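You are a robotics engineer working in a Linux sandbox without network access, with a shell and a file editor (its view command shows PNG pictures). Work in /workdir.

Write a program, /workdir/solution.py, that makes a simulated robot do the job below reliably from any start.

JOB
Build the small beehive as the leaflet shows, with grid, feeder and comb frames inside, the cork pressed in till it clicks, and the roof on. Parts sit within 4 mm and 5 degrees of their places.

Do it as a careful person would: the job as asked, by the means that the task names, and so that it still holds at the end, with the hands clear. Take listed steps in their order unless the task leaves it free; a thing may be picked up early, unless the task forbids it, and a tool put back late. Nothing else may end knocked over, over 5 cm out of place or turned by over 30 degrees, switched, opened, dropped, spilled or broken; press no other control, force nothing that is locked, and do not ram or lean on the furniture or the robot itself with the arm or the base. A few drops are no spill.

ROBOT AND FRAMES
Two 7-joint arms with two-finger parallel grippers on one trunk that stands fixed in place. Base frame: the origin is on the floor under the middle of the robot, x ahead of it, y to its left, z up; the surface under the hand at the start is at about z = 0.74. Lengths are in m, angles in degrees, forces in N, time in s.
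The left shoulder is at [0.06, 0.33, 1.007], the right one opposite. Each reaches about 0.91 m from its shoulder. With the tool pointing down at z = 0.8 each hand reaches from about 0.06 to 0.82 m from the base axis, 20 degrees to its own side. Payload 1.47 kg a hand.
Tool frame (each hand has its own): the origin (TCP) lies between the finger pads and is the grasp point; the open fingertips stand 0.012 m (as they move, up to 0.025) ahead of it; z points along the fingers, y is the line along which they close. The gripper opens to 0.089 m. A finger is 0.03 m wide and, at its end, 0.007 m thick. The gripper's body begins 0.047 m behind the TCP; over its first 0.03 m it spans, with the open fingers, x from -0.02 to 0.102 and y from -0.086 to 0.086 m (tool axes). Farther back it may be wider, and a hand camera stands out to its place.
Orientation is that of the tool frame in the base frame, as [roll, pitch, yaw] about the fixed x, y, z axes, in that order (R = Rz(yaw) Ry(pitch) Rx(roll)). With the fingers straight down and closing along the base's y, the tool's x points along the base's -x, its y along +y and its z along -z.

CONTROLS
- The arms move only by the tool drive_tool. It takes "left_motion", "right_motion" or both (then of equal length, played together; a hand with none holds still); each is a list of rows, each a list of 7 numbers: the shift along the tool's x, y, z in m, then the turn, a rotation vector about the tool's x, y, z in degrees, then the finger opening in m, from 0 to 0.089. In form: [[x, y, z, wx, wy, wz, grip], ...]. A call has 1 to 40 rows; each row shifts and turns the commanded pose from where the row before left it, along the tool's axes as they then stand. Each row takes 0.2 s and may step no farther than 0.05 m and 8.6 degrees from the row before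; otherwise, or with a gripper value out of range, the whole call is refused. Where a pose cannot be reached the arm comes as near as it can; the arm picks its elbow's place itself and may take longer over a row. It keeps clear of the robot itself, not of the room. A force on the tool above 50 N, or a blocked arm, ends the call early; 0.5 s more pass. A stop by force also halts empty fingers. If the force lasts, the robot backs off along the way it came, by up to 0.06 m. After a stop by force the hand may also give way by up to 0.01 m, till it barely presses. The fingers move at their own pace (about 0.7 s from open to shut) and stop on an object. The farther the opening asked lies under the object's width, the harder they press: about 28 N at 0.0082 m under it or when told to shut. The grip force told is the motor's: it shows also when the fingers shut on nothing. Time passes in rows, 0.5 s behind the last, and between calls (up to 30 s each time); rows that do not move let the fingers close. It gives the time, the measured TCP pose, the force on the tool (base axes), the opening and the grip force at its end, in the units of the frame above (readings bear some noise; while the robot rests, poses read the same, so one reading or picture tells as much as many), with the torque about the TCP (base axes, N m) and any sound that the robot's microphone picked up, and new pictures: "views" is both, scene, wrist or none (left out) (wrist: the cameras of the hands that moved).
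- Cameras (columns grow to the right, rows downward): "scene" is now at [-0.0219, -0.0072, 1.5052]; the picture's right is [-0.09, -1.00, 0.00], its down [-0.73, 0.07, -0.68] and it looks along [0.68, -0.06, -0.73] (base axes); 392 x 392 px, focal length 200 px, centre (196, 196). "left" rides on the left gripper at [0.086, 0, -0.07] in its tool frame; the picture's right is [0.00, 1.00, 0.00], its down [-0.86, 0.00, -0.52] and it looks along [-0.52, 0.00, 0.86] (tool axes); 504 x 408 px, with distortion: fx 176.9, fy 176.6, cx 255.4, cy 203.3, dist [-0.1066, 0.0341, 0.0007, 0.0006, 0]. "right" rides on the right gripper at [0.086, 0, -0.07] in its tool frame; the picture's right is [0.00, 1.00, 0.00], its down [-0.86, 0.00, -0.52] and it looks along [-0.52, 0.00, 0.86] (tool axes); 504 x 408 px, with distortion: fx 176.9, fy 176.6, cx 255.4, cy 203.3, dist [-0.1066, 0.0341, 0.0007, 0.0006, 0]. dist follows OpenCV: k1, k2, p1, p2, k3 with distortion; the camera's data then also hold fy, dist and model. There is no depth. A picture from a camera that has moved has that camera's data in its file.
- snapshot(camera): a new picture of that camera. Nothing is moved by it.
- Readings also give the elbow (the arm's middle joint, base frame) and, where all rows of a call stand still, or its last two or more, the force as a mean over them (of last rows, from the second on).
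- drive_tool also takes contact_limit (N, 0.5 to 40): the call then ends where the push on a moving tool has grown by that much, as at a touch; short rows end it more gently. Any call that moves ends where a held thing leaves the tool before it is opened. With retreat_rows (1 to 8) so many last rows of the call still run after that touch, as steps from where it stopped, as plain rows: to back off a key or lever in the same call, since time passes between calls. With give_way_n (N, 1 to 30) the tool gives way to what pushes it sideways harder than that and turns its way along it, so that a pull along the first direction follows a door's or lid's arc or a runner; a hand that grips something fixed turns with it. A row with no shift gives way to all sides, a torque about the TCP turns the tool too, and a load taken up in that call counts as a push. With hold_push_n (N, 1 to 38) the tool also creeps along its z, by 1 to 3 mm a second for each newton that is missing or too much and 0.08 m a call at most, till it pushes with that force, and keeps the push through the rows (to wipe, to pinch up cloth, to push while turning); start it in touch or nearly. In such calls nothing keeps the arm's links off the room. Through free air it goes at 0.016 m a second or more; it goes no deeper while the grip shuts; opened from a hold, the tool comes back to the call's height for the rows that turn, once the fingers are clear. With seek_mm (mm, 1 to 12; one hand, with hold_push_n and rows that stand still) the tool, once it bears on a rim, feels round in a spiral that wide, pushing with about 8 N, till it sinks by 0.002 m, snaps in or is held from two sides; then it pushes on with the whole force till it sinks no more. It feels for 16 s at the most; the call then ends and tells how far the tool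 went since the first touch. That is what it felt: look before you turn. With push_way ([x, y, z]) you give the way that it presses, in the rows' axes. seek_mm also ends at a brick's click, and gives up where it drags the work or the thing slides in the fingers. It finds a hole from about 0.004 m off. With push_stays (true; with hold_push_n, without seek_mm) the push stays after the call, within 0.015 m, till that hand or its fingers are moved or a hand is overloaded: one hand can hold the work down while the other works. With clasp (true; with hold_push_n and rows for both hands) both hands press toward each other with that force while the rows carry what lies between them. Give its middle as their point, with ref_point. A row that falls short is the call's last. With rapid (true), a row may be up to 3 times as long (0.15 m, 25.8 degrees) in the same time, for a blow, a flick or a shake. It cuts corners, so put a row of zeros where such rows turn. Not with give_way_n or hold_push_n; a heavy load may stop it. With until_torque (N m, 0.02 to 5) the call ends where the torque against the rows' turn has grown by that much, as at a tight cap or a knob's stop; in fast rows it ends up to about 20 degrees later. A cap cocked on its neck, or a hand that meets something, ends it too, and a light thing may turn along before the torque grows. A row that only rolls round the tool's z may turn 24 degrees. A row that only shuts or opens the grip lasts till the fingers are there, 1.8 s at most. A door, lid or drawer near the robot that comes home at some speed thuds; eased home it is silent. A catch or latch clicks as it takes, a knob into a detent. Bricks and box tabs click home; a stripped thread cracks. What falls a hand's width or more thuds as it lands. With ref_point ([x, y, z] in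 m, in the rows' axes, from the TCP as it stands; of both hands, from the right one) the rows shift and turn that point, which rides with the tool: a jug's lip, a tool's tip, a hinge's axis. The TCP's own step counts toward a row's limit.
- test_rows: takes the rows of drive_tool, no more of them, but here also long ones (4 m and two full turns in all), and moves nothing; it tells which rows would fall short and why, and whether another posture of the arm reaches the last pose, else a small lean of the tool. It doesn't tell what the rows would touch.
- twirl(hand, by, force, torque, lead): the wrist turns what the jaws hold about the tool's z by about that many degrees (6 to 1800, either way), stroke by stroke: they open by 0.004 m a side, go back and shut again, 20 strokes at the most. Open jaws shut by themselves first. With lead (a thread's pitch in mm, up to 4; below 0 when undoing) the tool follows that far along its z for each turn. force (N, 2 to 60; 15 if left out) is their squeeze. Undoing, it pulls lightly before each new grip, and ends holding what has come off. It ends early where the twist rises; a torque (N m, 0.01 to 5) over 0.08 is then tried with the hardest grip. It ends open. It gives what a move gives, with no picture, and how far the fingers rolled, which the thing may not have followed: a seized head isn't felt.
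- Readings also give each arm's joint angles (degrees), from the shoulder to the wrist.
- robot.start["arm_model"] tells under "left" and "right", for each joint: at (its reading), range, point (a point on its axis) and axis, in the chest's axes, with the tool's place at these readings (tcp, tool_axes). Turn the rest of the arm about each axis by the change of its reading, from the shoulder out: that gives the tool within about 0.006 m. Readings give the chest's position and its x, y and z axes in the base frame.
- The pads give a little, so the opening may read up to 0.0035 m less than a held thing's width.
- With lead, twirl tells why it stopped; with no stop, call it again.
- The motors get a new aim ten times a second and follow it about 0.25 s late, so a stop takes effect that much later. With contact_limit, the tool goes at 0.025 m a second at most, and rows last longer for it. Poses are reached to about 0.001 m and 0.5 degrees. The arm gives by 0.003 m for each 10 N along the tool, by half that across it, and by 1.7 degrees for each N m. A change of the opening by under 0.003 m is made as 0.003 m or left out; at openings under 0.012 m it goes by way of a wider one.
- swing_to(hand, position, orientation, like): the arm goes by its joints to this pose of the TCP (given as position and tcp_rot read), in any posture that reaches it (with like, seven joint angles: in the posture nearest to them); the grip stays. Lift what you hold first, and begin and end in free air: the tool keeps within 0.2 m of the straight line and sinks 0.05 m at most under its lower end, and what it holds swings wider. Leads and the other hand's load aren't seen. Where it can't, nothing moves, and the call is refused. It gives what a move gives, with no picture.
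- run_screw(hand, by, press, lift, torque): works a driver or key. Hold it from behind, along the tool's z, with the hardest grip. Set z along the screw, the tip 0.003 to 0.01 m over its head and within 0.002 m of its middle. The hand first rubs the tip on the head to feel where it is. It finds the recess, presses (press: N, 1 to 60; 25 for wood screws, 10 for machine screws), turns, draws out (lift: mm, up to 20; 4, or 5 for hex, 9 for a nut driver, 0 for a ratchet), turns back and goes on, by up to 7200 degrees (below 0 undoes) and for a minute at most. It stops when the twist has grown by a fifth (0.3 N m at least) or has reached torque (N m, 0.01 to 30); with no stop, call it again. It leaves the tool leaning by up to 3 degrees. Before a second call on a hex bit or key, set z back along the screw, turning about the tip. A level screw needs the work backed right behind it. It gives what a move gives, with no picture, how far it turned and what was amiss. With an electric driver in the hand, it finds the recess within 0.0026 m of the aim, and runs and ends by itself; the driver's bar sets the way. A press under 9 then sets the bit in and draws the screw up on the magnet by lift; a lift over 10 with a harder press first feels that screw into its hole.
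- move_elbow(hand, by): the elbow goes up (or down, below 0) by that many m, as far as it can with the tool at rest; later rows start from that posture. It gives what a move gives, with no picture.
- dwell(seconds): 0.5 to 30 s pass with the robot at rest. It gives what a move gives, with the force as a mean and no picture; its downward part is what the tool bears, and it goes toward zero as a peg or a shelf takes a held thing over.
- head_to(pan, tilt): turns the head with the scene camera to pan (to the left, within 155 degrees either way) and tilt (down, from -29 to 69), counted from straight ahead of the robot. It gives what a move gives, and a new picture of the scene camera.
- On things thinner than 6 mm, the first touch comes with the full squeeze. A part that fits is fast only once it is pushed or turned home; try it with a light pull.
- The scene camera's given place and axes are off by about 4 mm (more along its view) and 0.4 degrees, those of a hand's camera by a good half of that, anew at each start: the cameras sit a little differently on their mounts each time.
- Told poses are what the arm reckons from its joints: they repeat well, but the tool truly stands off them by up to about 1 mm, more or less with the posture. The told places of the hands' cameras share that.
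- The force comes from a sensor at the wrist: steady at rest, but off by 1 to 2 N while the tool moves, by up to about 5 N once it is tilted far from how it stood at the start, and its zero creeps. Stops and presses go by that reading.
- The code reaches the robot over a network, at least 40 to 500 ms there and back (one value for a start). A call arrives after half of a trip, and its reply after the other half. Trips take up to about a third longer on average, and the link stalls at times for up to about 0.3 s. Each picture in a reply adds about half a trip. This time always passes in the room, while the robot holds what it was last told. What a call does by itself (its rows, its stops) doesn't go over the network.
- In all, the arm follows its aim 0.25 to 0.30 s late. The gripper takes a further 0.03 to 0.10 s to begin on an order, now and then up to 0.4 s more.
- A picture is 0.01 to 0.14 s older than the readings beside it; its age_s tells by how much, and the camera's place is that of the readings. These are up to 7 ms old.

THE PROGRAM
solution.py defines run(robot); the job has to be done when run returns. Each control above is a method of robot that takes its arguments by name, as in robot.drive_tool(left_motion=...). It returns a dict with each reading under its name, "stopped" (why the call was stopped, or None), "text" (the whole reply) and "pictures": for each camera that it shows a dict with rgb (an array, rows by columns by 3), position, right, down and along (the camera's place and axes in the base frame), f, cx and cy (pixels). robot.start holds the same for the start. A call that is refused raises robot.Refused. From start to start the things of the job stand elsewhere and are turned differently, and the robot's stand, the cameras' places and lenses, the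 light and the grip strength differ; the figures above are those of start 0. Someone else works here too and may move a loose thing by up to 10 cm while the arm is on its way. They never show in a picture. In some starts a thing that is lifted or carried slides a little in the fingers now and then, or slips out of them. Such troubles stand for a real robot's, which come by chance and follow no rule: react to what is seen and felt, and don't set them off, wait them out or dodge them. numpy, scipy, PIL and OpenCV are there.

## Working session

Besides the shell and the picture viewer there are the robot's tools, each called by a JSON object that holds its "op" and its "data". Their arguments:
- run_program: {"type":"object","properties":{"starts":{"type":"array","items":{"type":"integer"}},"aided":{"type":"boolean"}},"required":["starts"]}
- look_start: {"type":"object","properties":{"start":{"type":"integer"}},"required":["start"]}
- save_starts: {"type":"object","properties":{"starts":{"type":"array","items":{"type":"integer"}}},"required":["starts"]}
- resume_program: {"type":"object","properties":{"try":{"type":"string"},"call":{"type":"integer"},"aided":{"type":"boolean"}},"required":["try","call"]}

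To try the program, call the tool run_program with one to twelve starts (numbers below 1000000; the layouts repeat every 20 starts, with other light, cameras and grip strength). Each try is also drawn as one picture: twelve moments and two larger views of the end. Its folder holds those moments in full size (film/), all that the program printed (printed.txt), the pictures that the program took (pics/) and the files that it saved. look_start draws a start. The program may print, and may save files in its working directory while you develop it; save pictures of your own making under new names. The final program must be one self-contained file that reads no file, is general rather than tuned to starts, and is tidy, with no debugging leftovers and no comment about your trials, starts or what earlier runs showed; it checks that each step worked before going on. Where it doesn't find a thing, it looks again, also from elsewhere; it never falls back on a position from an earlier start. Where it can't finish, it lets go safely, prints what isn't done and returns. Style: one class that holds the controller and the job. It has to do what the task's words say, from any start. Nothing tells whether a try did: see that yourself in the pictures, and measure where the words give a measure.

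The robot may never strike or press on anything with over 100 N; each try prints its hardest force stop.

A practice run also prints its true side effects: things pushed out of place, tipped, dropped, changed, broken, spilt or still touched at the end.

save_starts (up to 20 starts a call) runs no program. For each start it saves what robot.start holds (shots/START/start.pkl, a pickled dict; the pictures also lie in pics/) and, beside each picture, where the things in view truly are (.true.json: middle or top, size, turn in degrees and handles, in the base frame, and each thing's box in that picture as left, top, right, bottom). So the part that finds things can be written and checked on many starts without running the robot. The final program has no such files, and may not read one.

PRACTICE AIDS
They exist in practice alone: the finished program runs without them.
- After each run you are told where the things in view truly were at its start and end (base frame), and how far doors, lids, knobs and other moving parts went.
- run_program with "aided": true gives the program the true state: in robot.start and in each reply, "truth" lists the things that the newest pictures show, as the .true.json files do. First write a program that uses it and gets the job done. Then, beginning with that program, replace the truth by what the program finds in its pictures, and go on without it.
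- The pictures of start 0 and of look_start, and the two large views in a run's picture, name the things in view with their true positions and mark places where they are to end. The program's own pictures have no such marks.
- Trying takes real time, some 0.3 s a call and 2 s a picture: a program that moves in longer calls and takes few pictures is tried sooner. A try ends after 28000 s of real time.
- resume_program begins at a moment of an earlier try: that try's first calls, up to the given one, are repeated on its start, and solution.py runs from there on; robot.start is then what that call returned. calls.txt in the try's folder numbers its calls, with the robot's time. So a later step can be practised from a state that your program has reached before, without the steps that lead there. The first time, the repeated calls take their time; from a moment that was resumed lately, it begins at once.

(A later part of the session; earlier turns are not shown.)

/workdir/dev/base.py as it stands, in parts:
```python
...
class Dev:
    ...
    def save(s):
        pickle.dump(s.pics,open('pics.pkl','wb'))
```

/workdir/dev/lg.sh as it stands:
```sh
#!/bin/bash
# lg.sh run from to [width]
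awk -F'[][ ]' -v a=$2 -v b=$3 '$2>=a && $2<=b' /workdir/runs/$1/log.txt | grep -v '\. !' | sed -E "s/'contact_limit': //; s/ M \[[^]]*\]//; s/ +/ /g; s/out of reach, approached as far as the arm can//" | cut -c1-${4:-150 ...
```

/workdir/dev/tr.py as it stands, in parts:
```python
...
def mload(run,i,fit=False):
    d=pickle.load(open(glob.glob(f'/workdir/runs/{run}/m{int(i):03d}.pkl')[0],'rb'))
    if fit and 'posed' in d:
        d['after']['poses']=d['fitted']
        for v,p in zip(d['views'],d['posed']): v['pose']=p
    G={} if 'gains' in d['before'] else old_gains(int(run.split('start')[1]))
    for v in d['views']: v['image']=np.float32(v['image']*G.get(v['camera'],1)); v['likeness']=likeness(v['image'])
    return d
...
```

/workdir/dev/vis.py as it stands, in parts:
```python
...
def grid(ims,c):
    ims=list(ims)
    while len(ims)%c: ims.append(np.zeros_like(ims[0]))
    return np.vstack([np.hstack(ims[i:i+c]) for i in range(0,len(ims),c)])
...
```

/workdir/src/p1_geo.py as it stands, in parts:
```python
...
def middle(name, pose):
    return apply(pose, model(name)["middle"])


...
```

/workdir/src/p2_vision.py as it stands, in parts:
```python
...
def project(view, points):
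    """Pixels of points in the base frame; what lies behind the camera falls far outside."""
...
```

{"op": "run_program", "data": {"starts": [0,2,3,4,5,7,8,9,10,11], "aided": true}}

```text
start 0: the program ran to its end; ended at 1924 s after 935 calls; force stops 0; side effects: hive frame0 on the floor; picture: runs/020_start0/film.png
truly, at the start (base frame, m): hive floor middle [0.59, -0.112, 0.807], turned 76.0 degrees; yellow hive wall middle [0.601, 0.184, 0.8], turned -100.0 degrees; blue hive wall middle [0.663, 0.173, 0.8], turned -100.0 degrees; white hive wall middle [0.552, 0.308, 0.8], turned -100.0 degrees; white hive wall middle [0.527, 0.162, 0.8], turned -100.0 degrees; red queen grid middle [0.487, 0.319, 0.799], turned -100.0 degrees; comb frame middle [0.462, 0.173, 0.796], turned -100.0 degrees; comb frame middle [0.422, 0.33, 0.796], turned -100.0 degrees; comb frame middle [0.397, 0.184, 0.796], turned -100.0 degrees; green entrance gate middle [0.732, 0.336, 0.754], turned -83.0 degrees; bee feeder middle [0.392, -0.117, 0.782], turned -176.0 degrees; inner cover middle [0.4, -0.442, 0.753], turned -92.0 degrees; hive roof middle [0.613, -0.436, 0.775], turned -85.0 degrees; cork middle [0.409, -0.238, 0.752], turned 71.0 degrees; panel board middle [0.54, 0.235, 0.771], turned -100.0 degrees
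truly, at the end (base frame, m): hive floor middle [0.59, -0.11, 0.807], turned 76.0 degrees; yellow hive wall middle [0.638, -0.12, 0.8], turned 76.0 degrees; blue hive wall middle [0.518, -0.091, 0.8], turned 76.0 degrees; white hive wall middle [0.552, -0.205, 0.8], turned -14.0 degrees; white hive wall middle [0.601, -0.007, 0.8], turned 166.0 degrees; red queen grid middle [0.585, -0.071, 0.799], turned 166.0 degrees; comb frame middle [0.192, 0.233, 0.006], turned -115.0 degrees; comb frame middle [0.569, -0.135, 0.804], turned 166.0 degrees; comb frame middle [0.577, -0.101, 0.804], turned -14.0 degrees; green entrance gate middle [0.762, 0.349, 0.754], turned -102.0 degrees; bee feeder middle [0.593, -0.038, 0.797], turned 77.0 degrees; inner cover middle [0.4, -0.442, 0.753], turned -92.0 degrees; hive roof middle [0.613, -0.436, 0.775], turned -85.0 degrees; cork middle [0.409, -0.238, 0.752], turned 71.0 degrees
Setback: the yellow wall has left the fingers.
Setback: the fingers have met something on their way to the yellow wall.
Setback: the feeder has left the fingers.
Setback: the frame 1 has left the fingers.
Setback: the frame 1 has left the fingers.
Setback: the frame 3 has left the fingers.
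Setback: the fingers have missed the frame 1.
Setback: the fingers have missed the frame 1.
Setback: the frame 1 has left the fingers.
Setback: the hive or the frame 1 is not to be seen.
Setback: the hive or the frame 1 is not to be seen.
Setback: the hive or the frame 1 is not to be seen.
Setback: the hive or the frame 1 is not to be seen.
Stopped: the frame 3 could not be built in. Not done: frame 3, gate, cover, cork, roof.

start 2: the program ran to its end; ended at 1102 s after 556 calls; force stops 0; side effects: none; picture: runs/020_start2/film.png
truly, at the start (base frame, m): hive floor middle [0.715, -0.077, 0.807], turned -94.0 degrees; yellow hive wall middle [0.725, 0.187, 0.8], turned -94.0 degrees; blue hive wall middle [0.788, 0.183, 0.8], turned -94.0 degrees; white hive wall middle [0.664, 0.306, 0.8], turned -94.0 degrees; white hive wall middle [0.654, 0.158, 0.8], turned -94.0 degrees; red queen grid middle [0.598, 0.311, 0.799], turned -94.0 degrees; comb frame middle [0.588, 0.163, 0.796], turned -94.0 degrees; comb frame middle [0.532, 0.315, 0.796], turned -94.0 degrees; comb frame middle [0.522, 0.168, 0.796], turned -94.0 degrees; green entrance gate middle [0.47, 0.222, 0.745], turned -4.0 degrees; bee feeder middle [0.528, -0.117, 0.782], turned 140.0 degrees; inner cover middle [0.508, -0.421, 0.753], turned -91.0 degrees; hive roof middle [0.701, -0.409, 0.775], turned -102.0 degrees; cork middle [0.469, -0.261, 0.752], turned 20.0 degrees
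truly, at the end (base frame, m): hive floor middle [0.673, -0.077, 0.807], turned -94.0 degrees; yellow hive wall middle [0.625, -0.076, 0.8], turned -94.0 degrees; blue hive wall middle [0.748, -0.083, 0.8], turned -94.0 degrees; white hive wall middle [0.681, -0.18, 0.8], turned 177.0 degrees; red queen grid middle [0.686, -0.114, 0.799], turned 176.0 degrees; comb frame middle [0.691, -0.047, 0.804], turned 176.0 degrees; comb frame middle [0.691, -0.011, 0.804], turned 176.0 degrees; comb frame middle [0.689, -0.083, 0.804], turned 176.0 degrees; green entrance gate middle [0.504, -0.122, 0.745], turned 27.0 degrees; bee feeder middle [0.685, -0.148, 0.797], turned 87.0 degrees; inner cover middle [0.508, -0.421, 0.753], turned -91.0 degrees; hive roof middle [0.701, -0.409, 0.775], turned -102.0 degrees; cork middle [0.469, -0.261, 0.752], turned 20.0 degrees
Setback: the fingers have missed the gate.
Setback: the fingers have missed the gate.
Setback: the fingers have missed the gate.
Setback: the fingers have missed the gate.
Stopped: the gate could not be built in. Not done: gate, cover, cork, roof.

start 3: the program ran to its end; ended at 1443 s after 736 calls; force stops 1, the hardest at 50 N; side effects: none; picture: runs/020_start3/film.png
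truly, at the start (base frame, m): hive floor middle [0.5, -0.196, 0.807], turned -89.0 degrees; yellow hive wall middle [0.561, 0.059, 0.8], turned -89.0 degrees; blue hive wall middle [0.624, 0.06, 0.8], turned -89.0 degrees; white hive wall middle [0.49, 0.172, 0.8], turned -89.0 degrees; white hive wall middle [0.492, 0.024, 0.8], turned -89.0 degrees; red queen grid middle [0.424, 0.171, 0.799], turned -89.0 degrees; comb frame middle [0.426, 0.023, 0.796], turned -89.0 degrees; comb frame middle [0.358, 0.17, 0.796], turned -89.0 degrees; comb frame middle [0.36, 0.022, 0.796], turned -89.0 degrees; green entrance gate middle [0.664, 0.2, 0.75], turned 163.0 degrees; bee feeder middle [0.329, -0.247, 0.782], turned -67.0 degrees; inner cover middle [0.324, -0.519, 0.753], turned -92.0 degrees; hive roof middle [0.56, -0.49, 0.775], turned -112.0 degrees; cork middle [0.638, -0.262, 0.752], turned 176.0 degrees; panel board middle [0.491, 0.098, 0.771], turned -89.0 degrees
truly, at the end (base frame, m): hive floor middle [0.502, -0.198, 0.807], turned -90.0 degrees; yellow hive wall middle [0.454, -0.198, 0.8], turned -90.0 degrees; green entrance gate middle [0.438, -0.158, 0.788], turned -90.0 degrees; hive roof middle [0.517, -0.198, 0.87], turned 91.0 degrees
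Setback: the right hand was held up.
Setback: the right hand was held up.
Setback: the cork has not clicked.
Setback: the fingers have met something on their way to the roof.
The hive is built.

start 4: the program ran to its end; ended at 870 s after 462 calls; force stops 0; side effects: none; picture: runs/020_start4/film.png
truly, at the start (base frame, m): hive floor middle [0.586, -0.088, 0.807], turned -4.0 degrees; yellow hive wall middle [0.682, 0.172, 0.8], turned -88.0 degrees; blue hive wall middle [0.745, 0.175, 0.8], turned -88.0 degrees; white hive wall middle [0.609, 0.284, 0.8], turned -88.0 degrees; white hive wall middle [0.614, 0.136, 0.8], turned -88.0 degrees; red queen grid middle [0.543, 0.281, 0.799], turned -88.0 degrees; comb frame middle [0.548, 0.134, 0.796], turned -88.0 degrees; comb frame middle [0.477, 0.279, 0.796], turned -88.0 degrees; comb frame middle [0.482, 0.131, 0.796], turned -88.0 degrees; bee feeder middle [0.394, -0.187, 0.782], turned 161.0 degrees; inner cover middle [0.446, -0.393, 0.753], turned -86.0 degrees; hive roof middle [0.698, -0.439, 0.775], turned 175.0 degrees; cork middle [0.74, -0.17, 0.752], turned 167.0 degrees; panel board middle [0.612, 0.21, 0.771], turned -88.0 degrees
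truly, at the end (base frame, m): hive floor middle [0.586, -0.089, 0.807], turned -4.0 degrees; yellow hive wall middle [0.584, -0.137, 0.8], turned -4.0 degrees; blue hive wall middle [0.592, -0.015, 0.8], turned -4.0 degrees; white hive wall middle [0.486, -0.068, 0.8], turned 86.0 degrees; green entrance gate middle [0.543, -0.15, 0.788], turned -4.0 degrees; hive roof middle [0.587, -0.074, 0.87], turned 176.0 degrees
The hive is built.

start 5: the program ran to its end; ended at 1616 s after 737 calls; force stops 0; side effects: none; picture: runs/020_start5/film.png
truly, at the start (base frame, m): hive floor middle [0.524, -0.207, 0.807], turned -74.0 degrees; yellow hive wall middle [0.53, 0.088, 0.8], turned -92.0 degrees; blue hive wall middle [0.594, 0.086, 0.8], turned -92.0 degrees; white hive wall middle [0.465, 0.204, 0.8], turned -92.0 degrees; white hive wall middle [0.46, 0.056, 0.8], turned -92.0 degrees; red queen grid middle [0.399, 0.206, 0.799], turned -92.0 degrees; comb frame middle [0.394, 0.058, 0.796], turned -92.0 degrees; comb frame middle [0.333, 0.209, 0.796], turned -92.0 degrees; comb frame middle [0.328, 0.061, 0.796], turned -92.0 degrees; green entrance gate middle [0.583, 0.328, 0.754], turned -71.0 degrees; bee feeder middle [0.33, -0.097, 0.782], turned -82.0 degrees; inner cover middle [0.35, -0.552, 0.753], turned -80.0 degrees; hive roof middle [0.584, -0.528, 0.775], turned 84.0 degrees; cork middle [0.333, -0.306, 0.752], turned -129.0 degrees; panel board middle [0.463, 0.13, 0.771], turned -92.0 degrees
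truly, at the end (base frame, m): hive floor middle [0.525, -0.207, 0.807], turned -74.0 degrees; yellow hive wall middle [0.479, -0.221, 0.8], turned -74.0 degrees; green entrance gate middle [0.453, -0.187, 0.788], turned -74.0 degrees; hive roof middle [0.54, -0.203, 0.87], turned -74.0 degrees
Setback: the yellow wall has left the fingers.
Setback: the fingers have missed the yellow wall.
Setback: the yellow wall is not where it was.
Setback: the white wall 1 has moved.
Setback: the frame 3 has moved.
Setback: the gate has left the fingers.
Setback: the right hand was held up.
The hive is built.

start 7: the program ran to its end; ended at 1032 s after 482 calls; force stops 0; side effects: none; picture: runs/020_start7/film.png
truly, at the start (base frame, m): hive floor middle [0.544, -0.224, 0.807], turned 167.0 degrees; yellow hive wall middle [0.542, 0.035, 0.8], turned -102.0 degrees; blue hive wall middle [0.604, 0.022, 0.8], turned -102.0 degrees; white hive wall middle [0.497, 0.161, 0.8], turned -102.0 degrees; white hive wall middle [0.467, 0.016, 0.8], turned -102.0 degrees; red queen grid middle [0.433, 0.174, 0.799], turned -102.0 degrees; comb frame middle [0.403, 0.029, 0.796], turned -102.0 degrees; comb frame middle [0.368, 0.187, 0.796], turned -102.0 degrees; comb frame middle [0.338, 0.043, 0.796], turned -102.0 degrees; green entrance gate middle [0.657, 0.194, 0.754], turned -15.0 degrees; bee feeder middle [0.343, -0.2, 0.782], turned -20.0 degrees; inner cover middle [0.337, -0.466, 0.753], turned -92.0 degrees; hive roof middle [0.557, -0.514, 0.775], turned -80.0 degrees; cork middle [0.323, -0.305, 0.752], turned 65.0 degrees; panel board middle [0.482, 0.088, 0.771], turned -102.0 degrees
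truly, at the end (base frame, m): hive floor middle [0.543, -0.224, 0.807], turned 169.0 degrees; yellow hive wall middle [0.552, -0.177, 0.8], turned 169.0 degrees; blue hive wall middle [0.53, -0.298, 0.8], turned 169.0 degrees; white hive wall middle [0.44, -0.22, 0.8], turned -101.0 degrees; green entrance gate middle [0.594, -0.169, 0.788], turned 169.0 degrees; hive roof middle [0.541, -0.239, 0.87], turned 170.0 degrees
The hive is built.

start 8: the program ran to its end; ended at 1998 s after 821 calls; force stops 0; side effects: none; picture: runs/020_start8/film.png
truly, at the start (base frame, m): hive floor middle [0.642, -0.154, 0.807], turned 104.0 degrees; yellow hive wall middle [0.627, 0.14, 0.8], turned -86.0 degrees; blue hive wall middle [0.691, 0.144, 0.8], turned -86.0 degrees; white hive wall middle [0.55, 0.249, 0.8], turned -86.0 degrees; white hive wall middle [0.561, 0.101, 0.8], turned -86.0 degrees; red queen grid middle [0.485, 0.244, 0.799], turned -86.0 degrees; comb frame middle [0.495, 0.097, 0.796], turned -86.0 degrees; comb frame middle [0.419, 0.24, 0.796], turned -86.0 degrees; comb frame middle [0.429, 0.092, 0.796], turned -86.0 degrees; green entrance gate middle [0.653, 0.401, 0.745], turned -66.0 degrees; bee feeder middle [0.453, -0.052, 0.782], turned -120.0 degrees; inner cover middle [0.47, -0.436, 0.753], turned 93.0 degrees; hive roof middle [0.698, -0.433, 0.775], turned -172.0 degrees; cork middle [0.413, -0.169, 0.752], turned -138.0 degrees; panel board middle [0.556, 0.175, 0.771], turned -86.0 degrees
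truly, at the end (base frame, m): hive floor middle [0.59, -0.139, 0.807], turned 97.0 degrees; blue hive wall middle [0.516, -0.147, 0.8], turned 97.0 degrees; white hive wall middle [0.564, -0.039, 0.8], turned -173.0 degrees; inner cover middle [0.575, -0.139, 0.858], turned 97.0 degrees; hive roof middle [0.698, -0.433, 0.775], turned -172.0 degrees; cork middle [0.567, -0.07, 0.86], turned -24.0 degrees
Setback: the frame 3 has left the fingers.
Setback: the left hand was held up.
Setback: the right hand was held up.
Setback: the right hand was held up.
Setback: the right hand was held up.
Setback: there is no way to fetch the cork.
Setback: there is no way to fetch the cork.
Setback: there is no way to fetch the cork.
Setback: there is no way to fetch the cork.
Stopped: the cork could not be built in. Not done: cork, roof.

start 9: the program ran to its end; ended at 1658 s after 756 calls; force stops 0; side effects: none; picture: runs/020_start9/film.png
truly, at the start (base frame, m): hive floor middle [0.509, -0.044, 0.807], turned -98.0 degrees; yellow hive wall middle [0.551, 0.249, 0.8], turned -100.0 degrees; blue hive wall middle [0.613, 0.238, 0.8], turned -100.0 degrees; white hive wall middle [0.503, 0.373, 0.8], turned -100.0 degrees; white hive wall middle [0.477, 0.228, 0.8], turned -100.0 degrees; red queen grid middle [0.438, 0.385, 0.799], turned -100.0 degrees; comb frame middle [0.412, 0.239, 0.796], turned -100.0 degrees; comb frame middle [0.373, 0.397, 0.796], turned -100.0 degrees; comb frame middle [0.347, 0.251, 0.796], turned -100.0 degrees; green entrance gate middle [0.695, 0.349, 0.754], turned 152.0 degrees; bee feeder middle [0.345, -0.067, 0.782], turned -7.0 degrees; inner cover middle [0.39, -0.361, 0.753], turned -70.0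 degrees; hive roof middle [0.594, -0.383, 0.775], turned 92.0 degrees; cork middle [0.668, -0.023, 0.752], turned 84.0 degrees; panel board middle [0.49, 0.301, 0.771], turned -100.0 degrees
truly, at the end (base frame, m): hive floor middle [0.51, -0.046, 0.807], turned -98.0 degrees; yellow hive wall middle [0.463, -0.039, 0.8], turned -98.0 degrees; white hive wall middle [0.511, -0.149, 0.8], turned -8.0 degrees; green entrance gate middle [0.453, 0.003, 0.788], turned -98.0 degrees; hive roof middle [0.525, -0.048, 0.87], turned 82.0 degrees; panel board middle [0.49, 0.301, 0.771], turned -100.0 degrees
Setback: the feeder is not where it was.
Setback: the right hand was held up.
Setback: the right hand was held up.
Setback: the left hand was held up.
Setback: there is no way to bring the cork to its place.
Setback: the left hand was held up.
The hive is built.

start 10: the program ran to its end; ended at 1069 s after 493 calls; force stops 0; side effects: none; picture: runs/020_start10/film.png
truly, at the start (base frame, m): hive floor middle [0.566, -0.017, 0.807], turned -101.0 degrees; yellow hive wall middle [0.554, 0.302, 0.8], turned -75.0 degrees; blue hive wall middle [0.615, 0.318, 0.8], turned -75.0 degrees; white hive wall middle [0.458, 0.395, 0.8], turned -75.0 degrees; white hive wall middle [0.495, 0.252, 0.8], turned -75.0 degrees; red queen grid middle [0.394, 0.378, 0.799], turned -75.0 degrees; comb frame middle [0.432, 0.235, 0.796], turned -75.0 degrees; comb frame middle [0.33, 0.361, 0.796], turned -75.0 degrees; comb frame middle [0.372, 0.219, 0.796], turned -76.0 degrees; green entrance gate middle [0.323, 0.196, 0.754], turned 105.0 degrees; bee feeder middle [0.366, -0.091, 0.782], turned -140.0 degrees; inner cover middle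 [0.383, -0.273, 0.753], turned -89.0 degrees; hive roof middle [0.563, -0.333, 0.775], turned -89.0 degrees; cork middle [0.337, 0.09, 0.752], turned 122.0 degrees; panel board middle [0.477, 0.323, 0.771], turned -75.0 degrees
truly, at the end (base frame, m): hive floor middle [0.567, -0.017, 0.807], turned -102.0 degrees; yellow hive wall middle [0.519, -0.008, 0.8], turned -102.0 degrees; green entrance gate middle [0.512, 0.035, 0.788], turned -102.0 degrees; hive roof middle [0.583, -0.019, 0.87], turned -102.0 degrees; panel board middle [0.477, 0.323, 0.771], turned -75.0 degrees
Setback: the right hand was held up.
The hive is built.

start 11: the program ran to its end; ended at 2263 s after 1038 calls; force stops 1, the hardest at 50 N; side effects: none; picture: runs/020_start11/film.png
truly, at the start (base frame, m): hive floor middle [0.647, -0.112, 0.807], turned 84.0 degrees; yellow hive wall middle [0.632, 0.176, 0.8], turned -84.0 degrees; blue hive wall middle [0.695, 0.183, 0.8], turned -84.0 degrees; white hive wall middle [0.551, 0.282, 0.8], turned -84.0 degrees; white hive wall middle [0.567, 0.134, 0.8], turned -84.0 degrees; red queen grid middle [0.485, 0.275, 0.799], turned -84.0 degrees; comb frame middle [0.501, 0.127, 0.796], turned -84.0 degrees; comb frame middle [0.419, 0.267, 0.796], turned -84.0 degrees; comb frame middle [0.435, 0.12, 0.796], turned -84.0 degrees; green entrance gate middle [0.729, 0.061, 0.754], turned -69.0 degrees; bee feeder middle [0.473, -0.071, 0.782], turned 13.0 degrees; inner cover middle [0.439, -0.434, 0.753], turned -90.0 degrees; hive roof middle [0.735, -0.462, 0.775], turned 22.0 degrees; cork middle [0.499, -0.177, 0.752], turned 110.0 degrees; panel board middle [0.559, 0.208, 0.771], turned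 -84.0 degrees
truly, at the end (base frame, m): hive floor middle [0.607, -0.108, 0.807], turned 88.0 degrees; yellow hive wall middle [0.655, -0.11, 0.8], turned 88.0 degrees; blue hive wall middle [0.533, -0.106, 0.8], turned 88.0 degrees; white hive wall middle [0.589, -0.21, 0.8], turned 178.0 degrees; white hive wall middle [0.597, -0.006, 0.8], turned 178.0 degrees; green entrance gate middle [0.669, -0.151, 0.788], turned 88.0 degrees; inner cover middle [0.593, -0.106, 0.858], turned 88.0 degrees; hive roof middle [0.735, -0.462, 0.775], turned 22.0 degrees; cork middle [0.596, -0.039, 0.858], turned 75.0 degrees
Setback: the left hand was held up.
Setback: the cork has left the fingers.
Setback: the cork is not where it was.
Setback: the hive or the cork is not to be seen.
Setback: the hive or the cork is not to be seen.
Setback: the left hand was held up.
Setback: the fingers have missed the cork.
Setback: the fingers have missed the cork.
Setback: the left hand was held up.
Setback: the right hand was held up.
Setback: the left hand was held up.
Stopped: the cork could not be built in. Not done: cork, roof.
```

```bash
cd /workdir; for s in 0 5 8 11; do echo == $s; grep -B3 'left the fingers' runs/020_start$s/log.txt | sed -E "s/'contact_limit': //; s/ +/ /g; s/; the commanded.*//" | cut -c1-170; done
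```

```text
== 0
[44 115s] . swing r 0 [0.6013, 0.0137, 1.0601] F [0.3, 0.1, -0.7] M [-0.02, 0.04, 0.0] w 0.008
[45 117s] . swing r 0 [0.62, -0.0612, 1.0584] F [0.6, 1.1, -0.3] M [-0.15, 0.06, -0.01] w 0.0
[45 117s] ! heard: thud / stopped (right hand): the held thing left the tool
[45 117s] SETBACK the yellow wall has left the fingers
--
[309 624s] . drive r 1 {15} [0.3923, -0.1169, 0.8323] F [0.2, 0.2, -2.2] M [-0.03, 0.04, -0.03] w 0.008
[310 626s] . drive r 10 [0.3919, -0.117, 0.8966] F [0.4, 0.2, -0.7] M [-0.02, 0.07, -0.03] w 0.0
[310 626s] ! stopped in row 4 (right hand): the held thing left the tool
[310 626s] SETBACK the feeder has left the fingers
--
[381 762s] . drive r 1 {15} [0.4621, 0.1723, 0.8489] F [0.5, 0.5, -0.7] M [-0.07, 0.08, -0.01] w 0.0157
[382 764s] . drive r 10 [0.4625, 0.1726, 1.0597] F [0.4, 0.2, -0.4] M [-0.03, 0.07, -0.02] w 0.0
[382 764s] ! heard: thud / stopped in row 10 (right hand): the held thing left the tool
[382 764s] SETBACK the frame 1 has left the fingers
--
[484 968s] . drive r 1 {15} [0.462, 0.1715, 0.8495] F [0.2, 0.2, -1.2] M [-0.02, 0.05, -0.02] w 0.0157
[485 970s] . drive r 10 [0.4619, 0.1714, 0.9947] F [0.2, 0.0, -0.5] M [0.01, 0.04, -0.03] w 0.0
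[485 970s] ! stopped in row 8 (right hand): the held thing left the tool
[485 970s] SETBACK the frame 1 has left the fingers
--
[528 1059s] plan frame 3 0.4 left w16 lean0 (-0.1 0.0 79.0 0.0 172.5 0.0)
[529 1062s] . swing l 0 [0.4855, 0.1648, 1.0623] F [-0.1, -1.5, -1.4] M [0.14, 0.0, -0.01] w 0.0
[529 1062s] ! heard: thud / stopped (left hand): the held thing left the tool
[529 1062s] SETBACK the frame 3 has left the fingers
--
[706 1420s] plan frame 1 5.4 left w82 lean0 (20.0 16.2 41.0 90.0 0.0 -0.0) right w16 lean0 (-22.0 -0.0 79.0 -180.0 0.0 0.0)
[707 1422s] . swing l 0 [0.4021, 0.0171, 1.0486] F [0.9, 1.9, -1.4] M [-0.26, 0.13, 0.02] w 0.0112
[707 1422s] ! heard: thud / stopped (left hand): the held thing left the tool
[707 1422s] SETBACK the frame 1 has left the fingers
== 5
[42 117s] . drive r 1 {15} [0.5309, 0.0877, 0.8487] F [0.0, 0.1, -1.3] M [-0.02, 0.01, 0.0] w 0.008
[43 119s] . drive r 10 [0.5311, 0.088, 0.9415] F [-0.2, 0.2, -0.5] M [-0.03, -0.03, 0.0] w 0.0
[43 119s] ! stopped in row 6 (right hand): the held thing left the tool
[43 119s] SETBACK the yellow wall has left the fingers
--
[536 1187s] plan gate 6.0 left w3 lean0 (27.5 0.0 14.0 -0.0 -90.0 -0.0) right w18 lean0 (-0.0 -24.6 76.8 -123.4 -123.4 -8.1)
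[537 1188s] . swing l 0 [0.6047, 0.3265, 1.0602] F [-0.3, -1.3, -0.7] M [0.19, -0.04, -0.07] w 0.0
[537 1188s] ! heard: thud / stopped (left hand): the held thing left the tool
[537 1188s] SETBACK the gate has left the fingers
== 8
[288 626s] . drive r 1 {15} [0.4179, 0.2397, 0.8484] F [0.3, -0.1, 0.0] M [0.02, 0.04, 0.0] w 0.0157
[289 628s] . drive r 10 [0.4171, 0.2401, 0.9819] F [0.6, -0.5, 0.3] M [0.07, 0.09, 0.0] w 0.0
[289 628s] ! stopped in row 8 (right hand): the held thing left the tool
[289 628s] SETBACK the frame 3 has left the fingers
== 11
[550 1090s] lower cork from (-0.5 0.7 12.3 0.1 -0.1 0.1) to (0.6 -0.4 7.0 0.1 0.4 0.1) F [0.8, 0.2, -0.5]
[551 1096s] . drive r 10 {'hold_push_n': 37, 'seek_mm': 3} [0.6002, -0.0276, 0.9008] F [0.9, 0.2, -0.8] M [-0.04, 0.15, -0.01] w 0.0
[551 1096s] ! the right tool went since the first touch: [-0.0043, 0.007, 0.0085] / stopped in row 10 (right hand): the force on the tool passed its limit at 50 N (the re
[551 1096s] SETBACK the cork has left the fingers
```

```bash
cd /workdir && for s in 3 8; do echo == $s; a=$(grep 'STEP cork' runs/020_start$s/log.txt | sed -E 's/\[([0-9]+).*/\1/'); dev/lg.sh 020_start$s $a $((a+60)) 330 | grep -vE 'swing|find m' | head -32; done
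```

```text
== 3
[428 771s] INPLACE cover True (0.6 0.3 0.1 0.0 0.1 0.1) truth [ 0.5 -0. 1. ] yaw 0 tilt 0
[428 771s] STEP cork cpu 80
[428 771s] plan cork 1.1 right w28 lean0 (0.0 -0.0 39.8 -173.9 46.6 0.0)
[429 782s] . drive r 10 [0.5141, -0.1979, 1.0599] F [0.3, -0.8, -0.2] w 0.0299
[430 784s] . drive r 1 [0.5142, -0.1978, 1.06] F [0.3, -0.7, 0.1] w 0.0884
[432 789s] . drive r 10 [0.6387, -0.2611, 0.8999] F [0.1, -0.5, 0.0] w 0.0884
[433 789s] m64 r | cork 0.78 (-0.2 -0.7 0.0 0.0 0.0 0.0) 
[434 790s] . drive r 1 [0.6387, -0.2611, 0.9001] F [0.1, -0.6, -0.1] w 0.038
[435 792s] . drive r 8 [0.6386, -0.2632, 0.8303] F [0.3, -0.6, -0.3] w 0.038
[436 792s] m65 r | cork 0.78 (-0.5 0.1 0.0 0.0 0.0 0.0) 
[437 795s] . drive r 3 {6} [0.6376, -0.2625, 0.7792] F [0.2, -0.6, 0.0] w 0.038
[438 796s] . drive r 1 [0.6377, -0.2624, 0.7793] F [0.1, -0.6, 0.3] w 0.0289
[438 796s] took cork w 0.0289 force 27.5
[439 797s] . drive r 1 {15} [0.638, -0.2626, 0.7949] F [0.0, -0.5, -0.2] w 0.0289
[440 800s] . drive r 10 [0.6387, -0.2623, 1.059] F [0.4, -0.7, -0.6] w 0.0289
[440 800s] plan cork 0.0 right w29 lean0 (0.0 -0.0 39.8 -173.9 46.6 0.0)
[442 812s] . drive r 10 [0.5166, -0.266, 0.9207] F [0.3, -0.7, -0.2] w 0.0289
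[445 819s] . drive l 10 [0.5721, -0.1213, 1.0337] F [2.4, 0.0, 1.2] w 0.0889
[446 819s] test every row is in reach
[448 819s] m66 rl | cork 0.79 (1.2 -0.7 -0.3 -1.4 -2.4 0.0) | hive 0.92 (0.5 0.0 -0.0 0.0 0.0 0.0) 
[449 822s] . drive r 5 {5} [0.5159, -0.267, 0.8997] F [0.1, -0.6, -0.2] w 0.0289
[450 823s] . drive r 1 {5} [0.5165, -0.2669, 0.8982] F [0.1, -0.7, -0.2] w 0.0289
[451 825s] . drive r 13 {4} [0.5163, -0.2656, 0.8862] F [0.4, 1.9, 0.4] w 0.0289
[451 825s] lower cork from (-0.2 0.3 13.1 -0.2 0.1 -0.2) to (-1.6 0.1 1.1 -0.2 0.3 0.3) F [0.4, 1.9, 0.4]
[452 842s] . drive r 10 {'hold_push_n': 37, 'seek_mm': 3} [0.5151, -0.267, 0.8857] F [2.7, 3.0, 6.1] w 0.0289
[452 842s] ! the right tool went since the first touch: [-0.0018, -0.0016, -0.0001] ['the right tool went since the first touch']
[452 842s] felt cork True (0.5 -0.1 0.6 0.8 0.2 1.1) truth [ 0.5 -1.2 37. ] yaw -32 tilt 0
[454 842s] m67 rl | cork 0.71 (0.4 -0.3 -0.0 -1.1 -1.8 0.0) | hive 0.91 (2.8 2.4 -0.0 0.0 0.0 -1.6) 
[454 842s] seated cork True (-1.9 -0.9 0.6 -0.2 -1.6 2.7) truth [-2. -1.2 1. ] yaw -30 tilt 0
[455 845s] . drive r 1 [0.515, -0.2672, 0.8858] F [0.2, -0.6, -0.4] w 0.0377
[456 847s] . drive r 7 [0.5129, -0.2686, 0.9299] F [0.2, -0.7, -0.2] w 0.0377
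[456 847s] SETBACK the right hand was held up
== 8
[477 1032s] INPLACE cover True (-1.0 -0.7 0.0 0.0 -0.1 0.0) truth [-1.5 -1.3 1. ] yaw 0 tilt 0
[477 1032s] STEP cork cpu 101
[477 1032s] plan cork 0.4 left w28 lean0 (-0.0 0.0 35.3 0.0 180.0 0.0)
[478 1044s] . drive r 10 [0.5922, -0.1535, 1.0592] F [0.6, -0.1, -0.1] w 0.0301
[479 1046s] . drive r 1 [0.5923, -0.1535, 1.0595] F [0.4, -0.2, 0.2] w 0.0883
[484 1059s] . drive l 10 [0.4124, -0.1687, 0.8951] F [0.0, -0.1, 0.3] w 0.089
[485 1059s] m65 l | cork 0.81 (1.6 0.5 0.0 0.0 0.0 -0.0) 
[486 1061s] . drive l 1 [0.4124, -0.1686, 0.8955] F [0.1, -0.1, 0.4] w 0.0384
[487 1063s] . drive l 8 [0.4128, -0.1664, 0.8247] F [-0.1, -0.1, 0.2] w 0.0384
[488 1063s] m66 l | cork 0.88 (-0.1 0.3 0.0 0.0 0.0 0.0) 
[489 1067s] . drive l 3 {6} [0.4136, -0.1673, 0.7754] F [-0.1, 0.1, 0.4] w 0.0384
[490 1068s] . drive l 1 [0.4137, -0.1674, 0.7755] F [-0.1, -0.2, 0.3] w 0.0288
[490 1068s] took cork w 0.0288 force 28.2
[491 1069s] . drive l 1 {15} [0.4136, -0.1676, 0.7906] F [-0.2, -0.2, 0.0] w 0.0288
[492 1072s] . drive l 10 [0.4136, -0.1672, 1.0598] F [0.0, -0.3, 0.0] w 0.0288
[492 1072s] plan cork 0.4 left w29 lean0 (-0.0 0.0 35.3 0.0 180.0 0.0)
[494 1085s] . drive l 10 [0.5746, -0.0871, 0.9167] F [-0.1, -0.4, 0.4] w 0.0288
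[496 1092s] . drive r 10 [0.5431, -0.2643, 0.9984] F [-1.6, -1.4, 0.4] w 0.0883
[497 1092s] test every row is in reach
[499 1092s] m67 lr | cork 0.89 (-2.0 0.0 0.7 0.0 4.1 0.0) | hive 0.93 (0.3 -1.0 -0.0 -0.0 0.0 0.1) 
[500 1096s] . drive l 5 {5} [0.5751, -0.0867, 0.8942] F [-0.2, -0.5, 0.6] w 0.0288
[501 1097s] . drive l 1 {5} [0.5756, -0.0857, 0.8924] F [0.2, -0.2, 0.6] w 0.0288
[502 1099s] . drive l 13 {4} [0.5753, -0.087, 0.8861] F [0.5, -0.3, 0.9] w 0.0288
[502 1099s] lower cork from (0.6 -0.7 12.6 -0.3 -0.1 0.1) to (-0.8 0.4 6.3 0.4 0.3 0.1) F [0.5, -0.3, 0.9]
[503 1117s] . drive l 10 {'hold_push_n': 37, 'seek_mm': 3} [0.5743, -0.0845, 0.882] F [-2.2, -0.9, 13.3] w 0.0285
[503 1117s] ! the left tool went since the first touch: [-0.0012, 0.0023, -0.004] ['the left tool went since the first touch']
[503 1117s] felt cork True (-0.0 -0.2 2.2 0.0 1.9 -0.8) truth [-2.9 -0.2 36.1] yaw 29 tilt 0
[505 1117s] m68 lr | cork 0.74 (0.3 0.0 0.8 -0.0 -2.9 -0.0) | hive 0.94 (1.1 -0.1 -0.0 -0.0 0.0 0.3) 
[505 1117s] seated cork True (-0.7 -0.4 3.1 0.0 -1.0 -1.1) truth [ 0.4 -0.2 3.1] yaw 36 tilt 26
[506 1121s] . drive l 1 [0.5744, -0.0845, 0.8819] F [0.4, -0.2, 0.2] w 0.0365
[507 1123s] . drive l 7 [0.5742, -0.082, 0.9204] F [0.3, 0.0, 0.6] w 0.0365
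[507 1123s] SETBACK the left hand was held up
```

```bash
cd /workdir && for d in runs/014_start1 runs/015_start12 runs/020_start{3,4,5,7,9,10,11}; do echo == $d; grep -E "plan cork .*w29|lower cork|since the first|snap|seated cork|contact_limit': 40|INPLACE cork" $d/log.txt | sed -E "s/\['.*\]$//; s/ +/ /g; s/tool went since the first touch//; s/ M \[[^]]*\]//; s/; the commanded.*//" | cut -c1-135 | head -14; done
```

```text
== runs/014_start1
[385 781s] plan cork 0.1 right w29 lean0 (3.0 0.0 39.6 -0.0 -172.5 -0.0)
[395 805s] lower cork from (0.1 0.5 11.8 -0.1 -0.1 0.3) to (0.6 -0.4 2.0 0.4 0.1 -0.2) F [-1.0, 0.5, 1.5]
[396 816s] ! the right : [0.0004, 0.0024, -0.0094] / heard: snap / stopped in row 10 (right hand): it sank and bears again, or is held 
[402 828s] INPLACE cork True (3.1 -0.5 -0.2 0.0 0.9 -0.2) truth [ 3.8 -1. 0. ] yaw -34 tilt 0
== runs/015_start12
[480 1135s] plan cork 0.6 left w29 lean0 (-5.9 0.0 39.0 0.0 165.0 0.0)
[498 1177s] plan cork 0.6 left w29 lean0 (-5.9 0.0 39.0 -0.0 165.0 0.0)
[515 1217s] plan cork 0.6 left w29 lean0 (-5.9 0.0 39.0 -0.0 165.0 0.0)
[526 1247s] lower cork from (0.4 -0.1 12.2 0.1 -0.1 -0.2) to (-0.7 0.5 1.5 0.1 -0.1 -0.2) F [0.2, 0.1, 2.3]
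[527 1258s] ! the left : [-0.0048, 0.0026, -0.0046] / heard: snap / stopped in row 10 (left hand): it sank and bears again, or is held 
[532 1268s] INPLACE cork True (-2.0 1.8 -0.1 0.0 0.2 2.2) truth [-1.3 1.8 0.1] yaw -16 tilt 0
== runs/020_start3
[440 800s] plan cork 0.0 right w29 lean0 (0.0 -0.0 39.8 -173.9 46.6 0.0)
[451 825s] lower cork from (-0.2 0.3 13.1 -0.2 0.1 -0.2) to (-1.6 0.1 1.1 -0.2 0.3 0.3) F [0.4, 1.9, 0.4]
[452 842s] ! the right : [-0.0018, -0.0016, -0.0001] 
[454 842s] seated cork True (-1.9 -0.9 0.6 -0.2 -1.6 2.7) truth [-2. -1.2 1. ] yaw -30 tilt 0
[511 966s] lower cork from (0.5 -0.2 13.0 -0.3 0.3 0.1) to (-0.2 0.6 5.5 0.2 -0.2 0.0) F [-0.1, -0.9, 0.0]
[512 974s] ! the right : [-0.0002, 0.0027, -0.0125] / stopped in row 10 (right hand): it sank and bears again, or is held from two side
[514 974s] seated cork False (-0.3 0.1 3.5 -0.0 -8.7 -0.3) truth [-1. -0.1 4. ] yaw -35 tilt 16
[518 980s] lower cork from (-0.1 0.5 10.0 -0.1 0.1 -0.1) to (-0.1 -0.1 5.3 -0.1 0.1 0.4) F [0.1, -0.6, 0.0]
[519 997s] ! the right : [-0.0012, -0.0016, -0.001] 
[521 997s] seated cork True (4.1 -0.2 4.3 1.0 -9.3 0.6) truth [ 3. -0.2 5. ] yaw -34 tilt 13
[579 1126s] lower cork from (-0.8 -0.0 11.3 -0.1 0.1 -0.1) to (0.9 0.4 5.3 -0.1 0.1 -0.1) F [-0.2, -0.5, 0.3]
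[580 1134s] ! the right : [-0.0013, 0.0046, -0.0069] / stopped in row 10 (right hand): it sank and bears again, or is held from two sid
[582 1134s] seated cork True (0.1 -0.3 2.0 -0.3 -3.5 -0.1) truth [ 0.1 -0.3 4. ] yaw -36 tilt 26
[588 1148s] . drive r 40 {'contact_limit': 40} [0.519, -0.2673, 0.9011] F [-2.3, -0.7, 5.2] w 0.0
== runs/020_start4
[424 804s] lower cork from (-0.1 0.2 11.8 0.2 0.0 0.0) to (-0.5 0.1 6.1 -0.3 0.1 0.1) F [0.8, 0.4, 0.3]
[425 811s] ! the right : [-0.004, 0.0007, -0.0068] / heard: snap / stopped in row 10 (right hand): it sank and bears again, or is held 
[431 820s] INPLACE cork True (2.1 -0.8 0.4 0.0 0.4 -0.0) truth [ 1.9 -1.6 0. ] yaw 17 tilt 0
== runs/020_start5
[647 1425s] plan cork 0.1 right w29 lean0 (2.1 2.1 39.6 66.2 -159.8 4.3)
[658 1454s] lower cork from (-0.1 -0.3 11.7 0.0 -0.3 0.2) to (-0.9 0.5 5.7 0.0 0.4 0.3) F [0.7, 0.9, 0.7]
[659 1462s] ! the right : [-0.0016, 0.0032, -0.0131] / stopped in row 10 (right hand): it sank and bears again, or is held from two sid
[661 1462s] seated cork True (-1.5 -1.4 -16.1 -0.3 0.7 0.7) truth [-1.4 -1.9 4. ] yaw -26 tilt 15
[666 1470s] ! heard: snap 
[702 1540s] INPLACE cork False (-3.2 -0.9 -16.2 0.6 -0.1 -59.5) truth [-3.5 -0.6 0. ] yaw -25 tilt 0
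[702 1540s] INPLACE cork False (-2.4 2.3 -16.2 0.5 -0.4 -119.5) truth [-2.3 2.8 0. ] yaw -25 tilt 0
[702 1540s] INPLACE cork False (0.8 3.2 -16.2 0.3 -0.8 -179.5) truth [1.3 3.4 0. ] yaw -25 tilt 0
[702 1540s] INPLACE cork False (3.2 0.9 -16.2 0.1 0.7 120.5) truth [3.5 0.6 0. ] yaw -25 tilt 0
[702 1540s] INPLACE cork False (2.4 -2.3 -16.2 0.3 0.5 60.5) truth [ 2.3 -2.8 0. ] yaw -25 tilt 0
[702 1540s] INPLACE cork True (-0.8 -3.2 -16.2 0.5 0.2 0.5) truth [-1.3 -3.4 0. ] yaw -25 tilt 0
== runs/020_start7
[424 894s] plan cork 0.1 right w29 lean0 (0.0 3.0 39.6 123.4 -123.4 8.1)
[436 927s] lower cork from (1.2 -0.0 12.0 -0.0 -0.1 -0.0) to (-0.8 0.2 2.0 -0.0 -0.1 0.1) F [0.1, 0.1, 1.7]
[437 945s] ! the right : [-0.0022, -0.0045, -0.0002] 
[439 945s] seated cork True (-0.7 0.3 1.1 -3.6 0.3 -1.5) truth [-0.1 2. 1. ] yaw -15 tilt 1
[445 963s] . drive r 38 {'contact_limit': 40} [0.4743, -0.2272, 0.8935] F [-0.9, -0.2, 3.9] w 0.0
[445 963s] ! heard: snap / stopped in row 38 (right hand): the force on the tool changed by as much as was asked 
[450 972s] INPLACE cork True (-1.0 1.5 0.2 -0.0 -0.2 -0.0) truth [-1.5 2.1 0. ] yaw -15 tilt 0
== runs/020_start9
[448 893s] plan cork 0.4 right w29 lean0 (-0.0 -0.0 35.3 -90.0 155.9 0.0)
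[458 916s] lower cork from (0.0 0.1 11.8 0.1 -0.1 0.2) to (0.1 0.3 1.9 0.2 0.0 -0.3) F [0.0, 0.4, 1.1]
[459 928s] ! the right : [-0.002, 0.0027, -0.0032] / stopped in row 10 (right hand): it sank and bears again, or is held from two sides
[461 928s] seated cork False (1.1 3.4 1.8 -2.4 0.3 0.0) truth [1. 3.2 2. ] yaw 44 tilt 1
[465 933s] lower cork from (0.3 -0.8 6.7 0.2 0.2 -0.0) to (-0.3 -0.5 5.9 -0.4 -0.1 -0.1) F [0.2, -0.1, 0.7]
[466 950s] ! the right : [-0.0001, -0.0006, -0.0035] 
[468 950s] seated cork True (0.1 -0.8 2.1 -8.8 4.2 0.3) truth [ 0.4 -0.8 4. ] yaw 40 tilt 16
[513 1056s] plan cork 0.2 right w29 lean0 (-1.5 -2.6 39.6 -152.4 -88.0 -10.0)
[523 1081s] lower cork from (-0.4 -0.8 11.4 0.1 0.0 -0.0) to (0.7 0.2 5.3 -0.3 0.2 -0.0) F [0.2, 0.1, 0.6]
[524 1090s] ! the right : [-0.0022, 0.0027, -0.0119] / stopped in row 10 (right hand): it sank and bears again, or is held from two sid
[526 1090s] seated cork True (-1.2 0.4 -3.6 -1.9 1.4 0.8) truth [-1.1 0.9 3. ] yaw 38 tilt 19
[578 1210s] plan cork 0.0 left w29 lean0 (-0.0 -0.0 39.8 -68.9 166.3 0.0)
[589 1238s] lower cork from (-0.3 0.5 11.7 -0.0 0.2 -0.2) to (0.3 -0.7 5.5 0.3 -0.1 0.3) F [-0.2, 0.2, 0.8]
[590 1255s] ! the left : [-0.0013, 0.0047, -0.0108] / stopped in row 10 (left hand): it sank and bears again, or is held from two sides
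== runs/020_start10
[416 896s] lower cork from (-0.1 0.3 12.2 -0.1 0.0 0.0) to (0.0 -0.8 5.8 0.3 -0.2 0.1) F [0.8, -0.3, 0.1]
[417 905s] ! the right : [0.0004, 0.0022, -0.0083] / stopped in row 10 (right hand): it sank and bears again, or is held from two sides
[419 905s] seated cork True (-0.7 -1.3 4.4 4.3 -5.5 -0.1) truth [ 0.1 -1.7 4. ] yaw -42 tilt 16
[425 922s] . drive r 37 {'contact_limit': 40} [0.5707, -0.085, 0.8927] F [-7.0, -4.2, 24.9] w 0.0
[425 922s] ! heard: snap 
[461 997s] INPLACE cork False (-1.9 -2.0 2.9 1.1 -3.8 -59.6) truth [-2.4 -1. 0. ] yaw -40 tilt 0
[461 997s] INPLACE cork False (-2.7 0.6 2.9 -1.2 -4.4 -119.6) truth [-2.1 1.6 0. ] yaw -40 tilt 0
[461 997s] INPLACE cork False (-0.8 2.6 2.9 -4.2 -4.2 -179.6) truth [0.3 2.6 0. ] yaw -40 tilt 0
[461 997s] INPLACE cork False (1.9 2.0 2.9 4.4 1.2 120.3) truth [2.4 1. 0. ] yaw -40 tilt 0
[461 997s] INPLACE cork False (2.7 -0.6 2.9 3.8 -1.0 60.3) truth [ 2.1 -1.6 0. ] yaw -40 tilt 0
[461 997s] INPLACE cork True (0.8 -2.6 2.9 2.7 -2.7 0.3) truth [-0.3 -2.6 0. ] yaw -40 tilt 0
== runs/020_start11
[479 918s] plan cork 0.6 left w29 lean0 (0.0 5.9 39.0 119.3 -119.3 15.7)
[490 944s] lower cork from (-0.1 -0.2 12.0 0.2 -0.4 0.3) to (-0.1 0.3 5.7 -0.0 0.3 -0.2) F [0.0, 0.3, 0.4]
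[491 962s] ! the left : [-0.0002, 0.0004, -0.0011] 
[493 962s] seated cork True (0.8 2.0 5.2 6.3 0.1 -0.2) truth [1.6 1.5 5. ] yaw -41 tilt 13
[550 1090s] lower cork from (-0.5 0.7 12.3 0.1 -0.1 0.1) to (0.6 -0.4 7.0 0.1 0.4 0.1) F [0.8, 0.2, -0.5]
[551 1096s] ! the right : [-0.0043, 0.007, 0.0085] / stopped in row 10 (right hand): the force on the tool passed its limit at 50 N (th
[744 1570s] plan cork 0.4 left w29 lean0 (-0.0 -0.0 35.3 -109.6 142.8 0.0)
[754 1596s] lower cork from (0.7 0.3 11.4 -0.1 -0.1 -0.1) to (-0.8 -0.3 -0.2 0.2 0.3 0.4) F [0.1, 0.0, 0.2]
[755 1607s] ! the left : [-0.0081, -0.0004, -0.001] 
[757 1607s] seated cork False (5.0 -2.7 -3.9 2.1 0.4 -1.9) truth [7.2 5.4 6. ] yaw 36 tilt 18
[761 1613s] lower cork from (-0.4 0.3 1.1 0.2 -0.0 0.2) to (0.5 -0.3 -3.2 -0.2 0.2 -0.3) F [-0.2, 0.1, 0.9]
[762 1630s] ! the left : [-0.0017, 0.0016, -0.0022] 
[764 1630s] seated cork True (1.8 -0.5 -3.7 1.0 0.2 -3.8) truth [3.1 6.2 5. ] yaw 34 tilt 13
[893 1914s] plan cork 0.0 left w29 lean0 (0.0 0.0 39.8 173.9 46.6 -0.0)
```

```bash
cd /workdir/dev && cat > /tmp/z.py <<'EOF'
from tr import *
ims=[]
for run,i,k in (('020_start8',66,0),('020_start8',67,0),('020_start8',67,1),('020_start8',68,0),('020_start8',68,1),('020_start3',67,1)):
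    d=mload(run,i,True); v=d['views'][k]; P=d['after']['poses']; u=project(v,middle('cork',P['cork'])[None])[0]
    im=cv2.getRectSubPix(np.clip(v['image'],0,255).astype(np.uint8),(70,70),tuple(u.tolist()))
    ims.append(cv2.resize(im[::-1,::-1],(330,330),interpolation=cv2.INTER_CUBIC))
vis.save('a',vis.grid(ims,3))
EOF
PYTHONPATH=. python3 /tmp/z.py
```

```text
Traceback (most recent call last):
  File "/tmp/z.py", line 1, in <module>
    from tr import *
  File "/workdir/dev/tr.py", line 4, in <module>
    import vis
  File "/workdir/dev/vis.py", line 1, in <module>
    import numpy as np, cv2, pickle, json
ModuleNotFoundError: No module named 'cv2'
```

View /workdir/view/a.png

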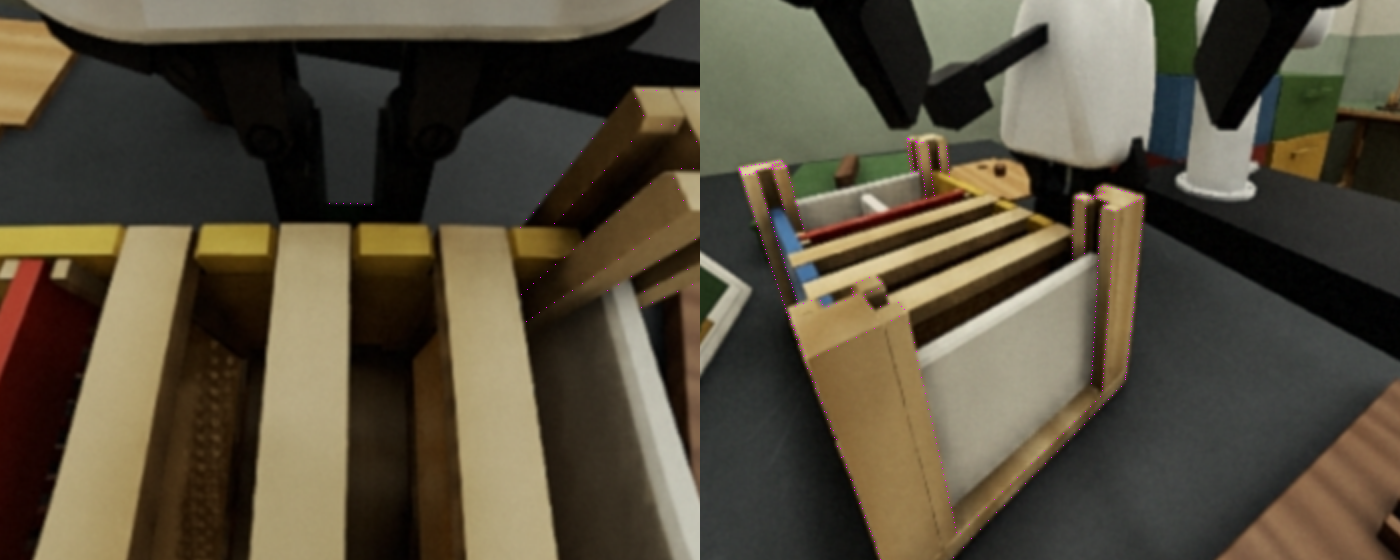

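```bash
cd /workdir/dev && PYTHONPATH=.:$PYTHONPATH python3 /tmp/z.py; grep -h -A12 '"name": "cork"' ../shots/1/pics/000_scene.true.json | tr -d ' \n' | cut -c1-300
```

```text
{"time_s":0.0,"things":[{"name":"hivefloor","centre":[0.528,-0.107,0.807],"size":[0.23,0.18,0.135],"yaw":-106.0,"tilt":0,"foot_top_z":[0.74,0.875],"box":[187,159,242,207]},{"name":"yellowhivewall","centre":[0.568,0.174,0.8],"size":[0.189,0.02,0.09],"yaw":-91.0,"tilt":0,"foot_top_z":[0.755,0.845],"bo
```

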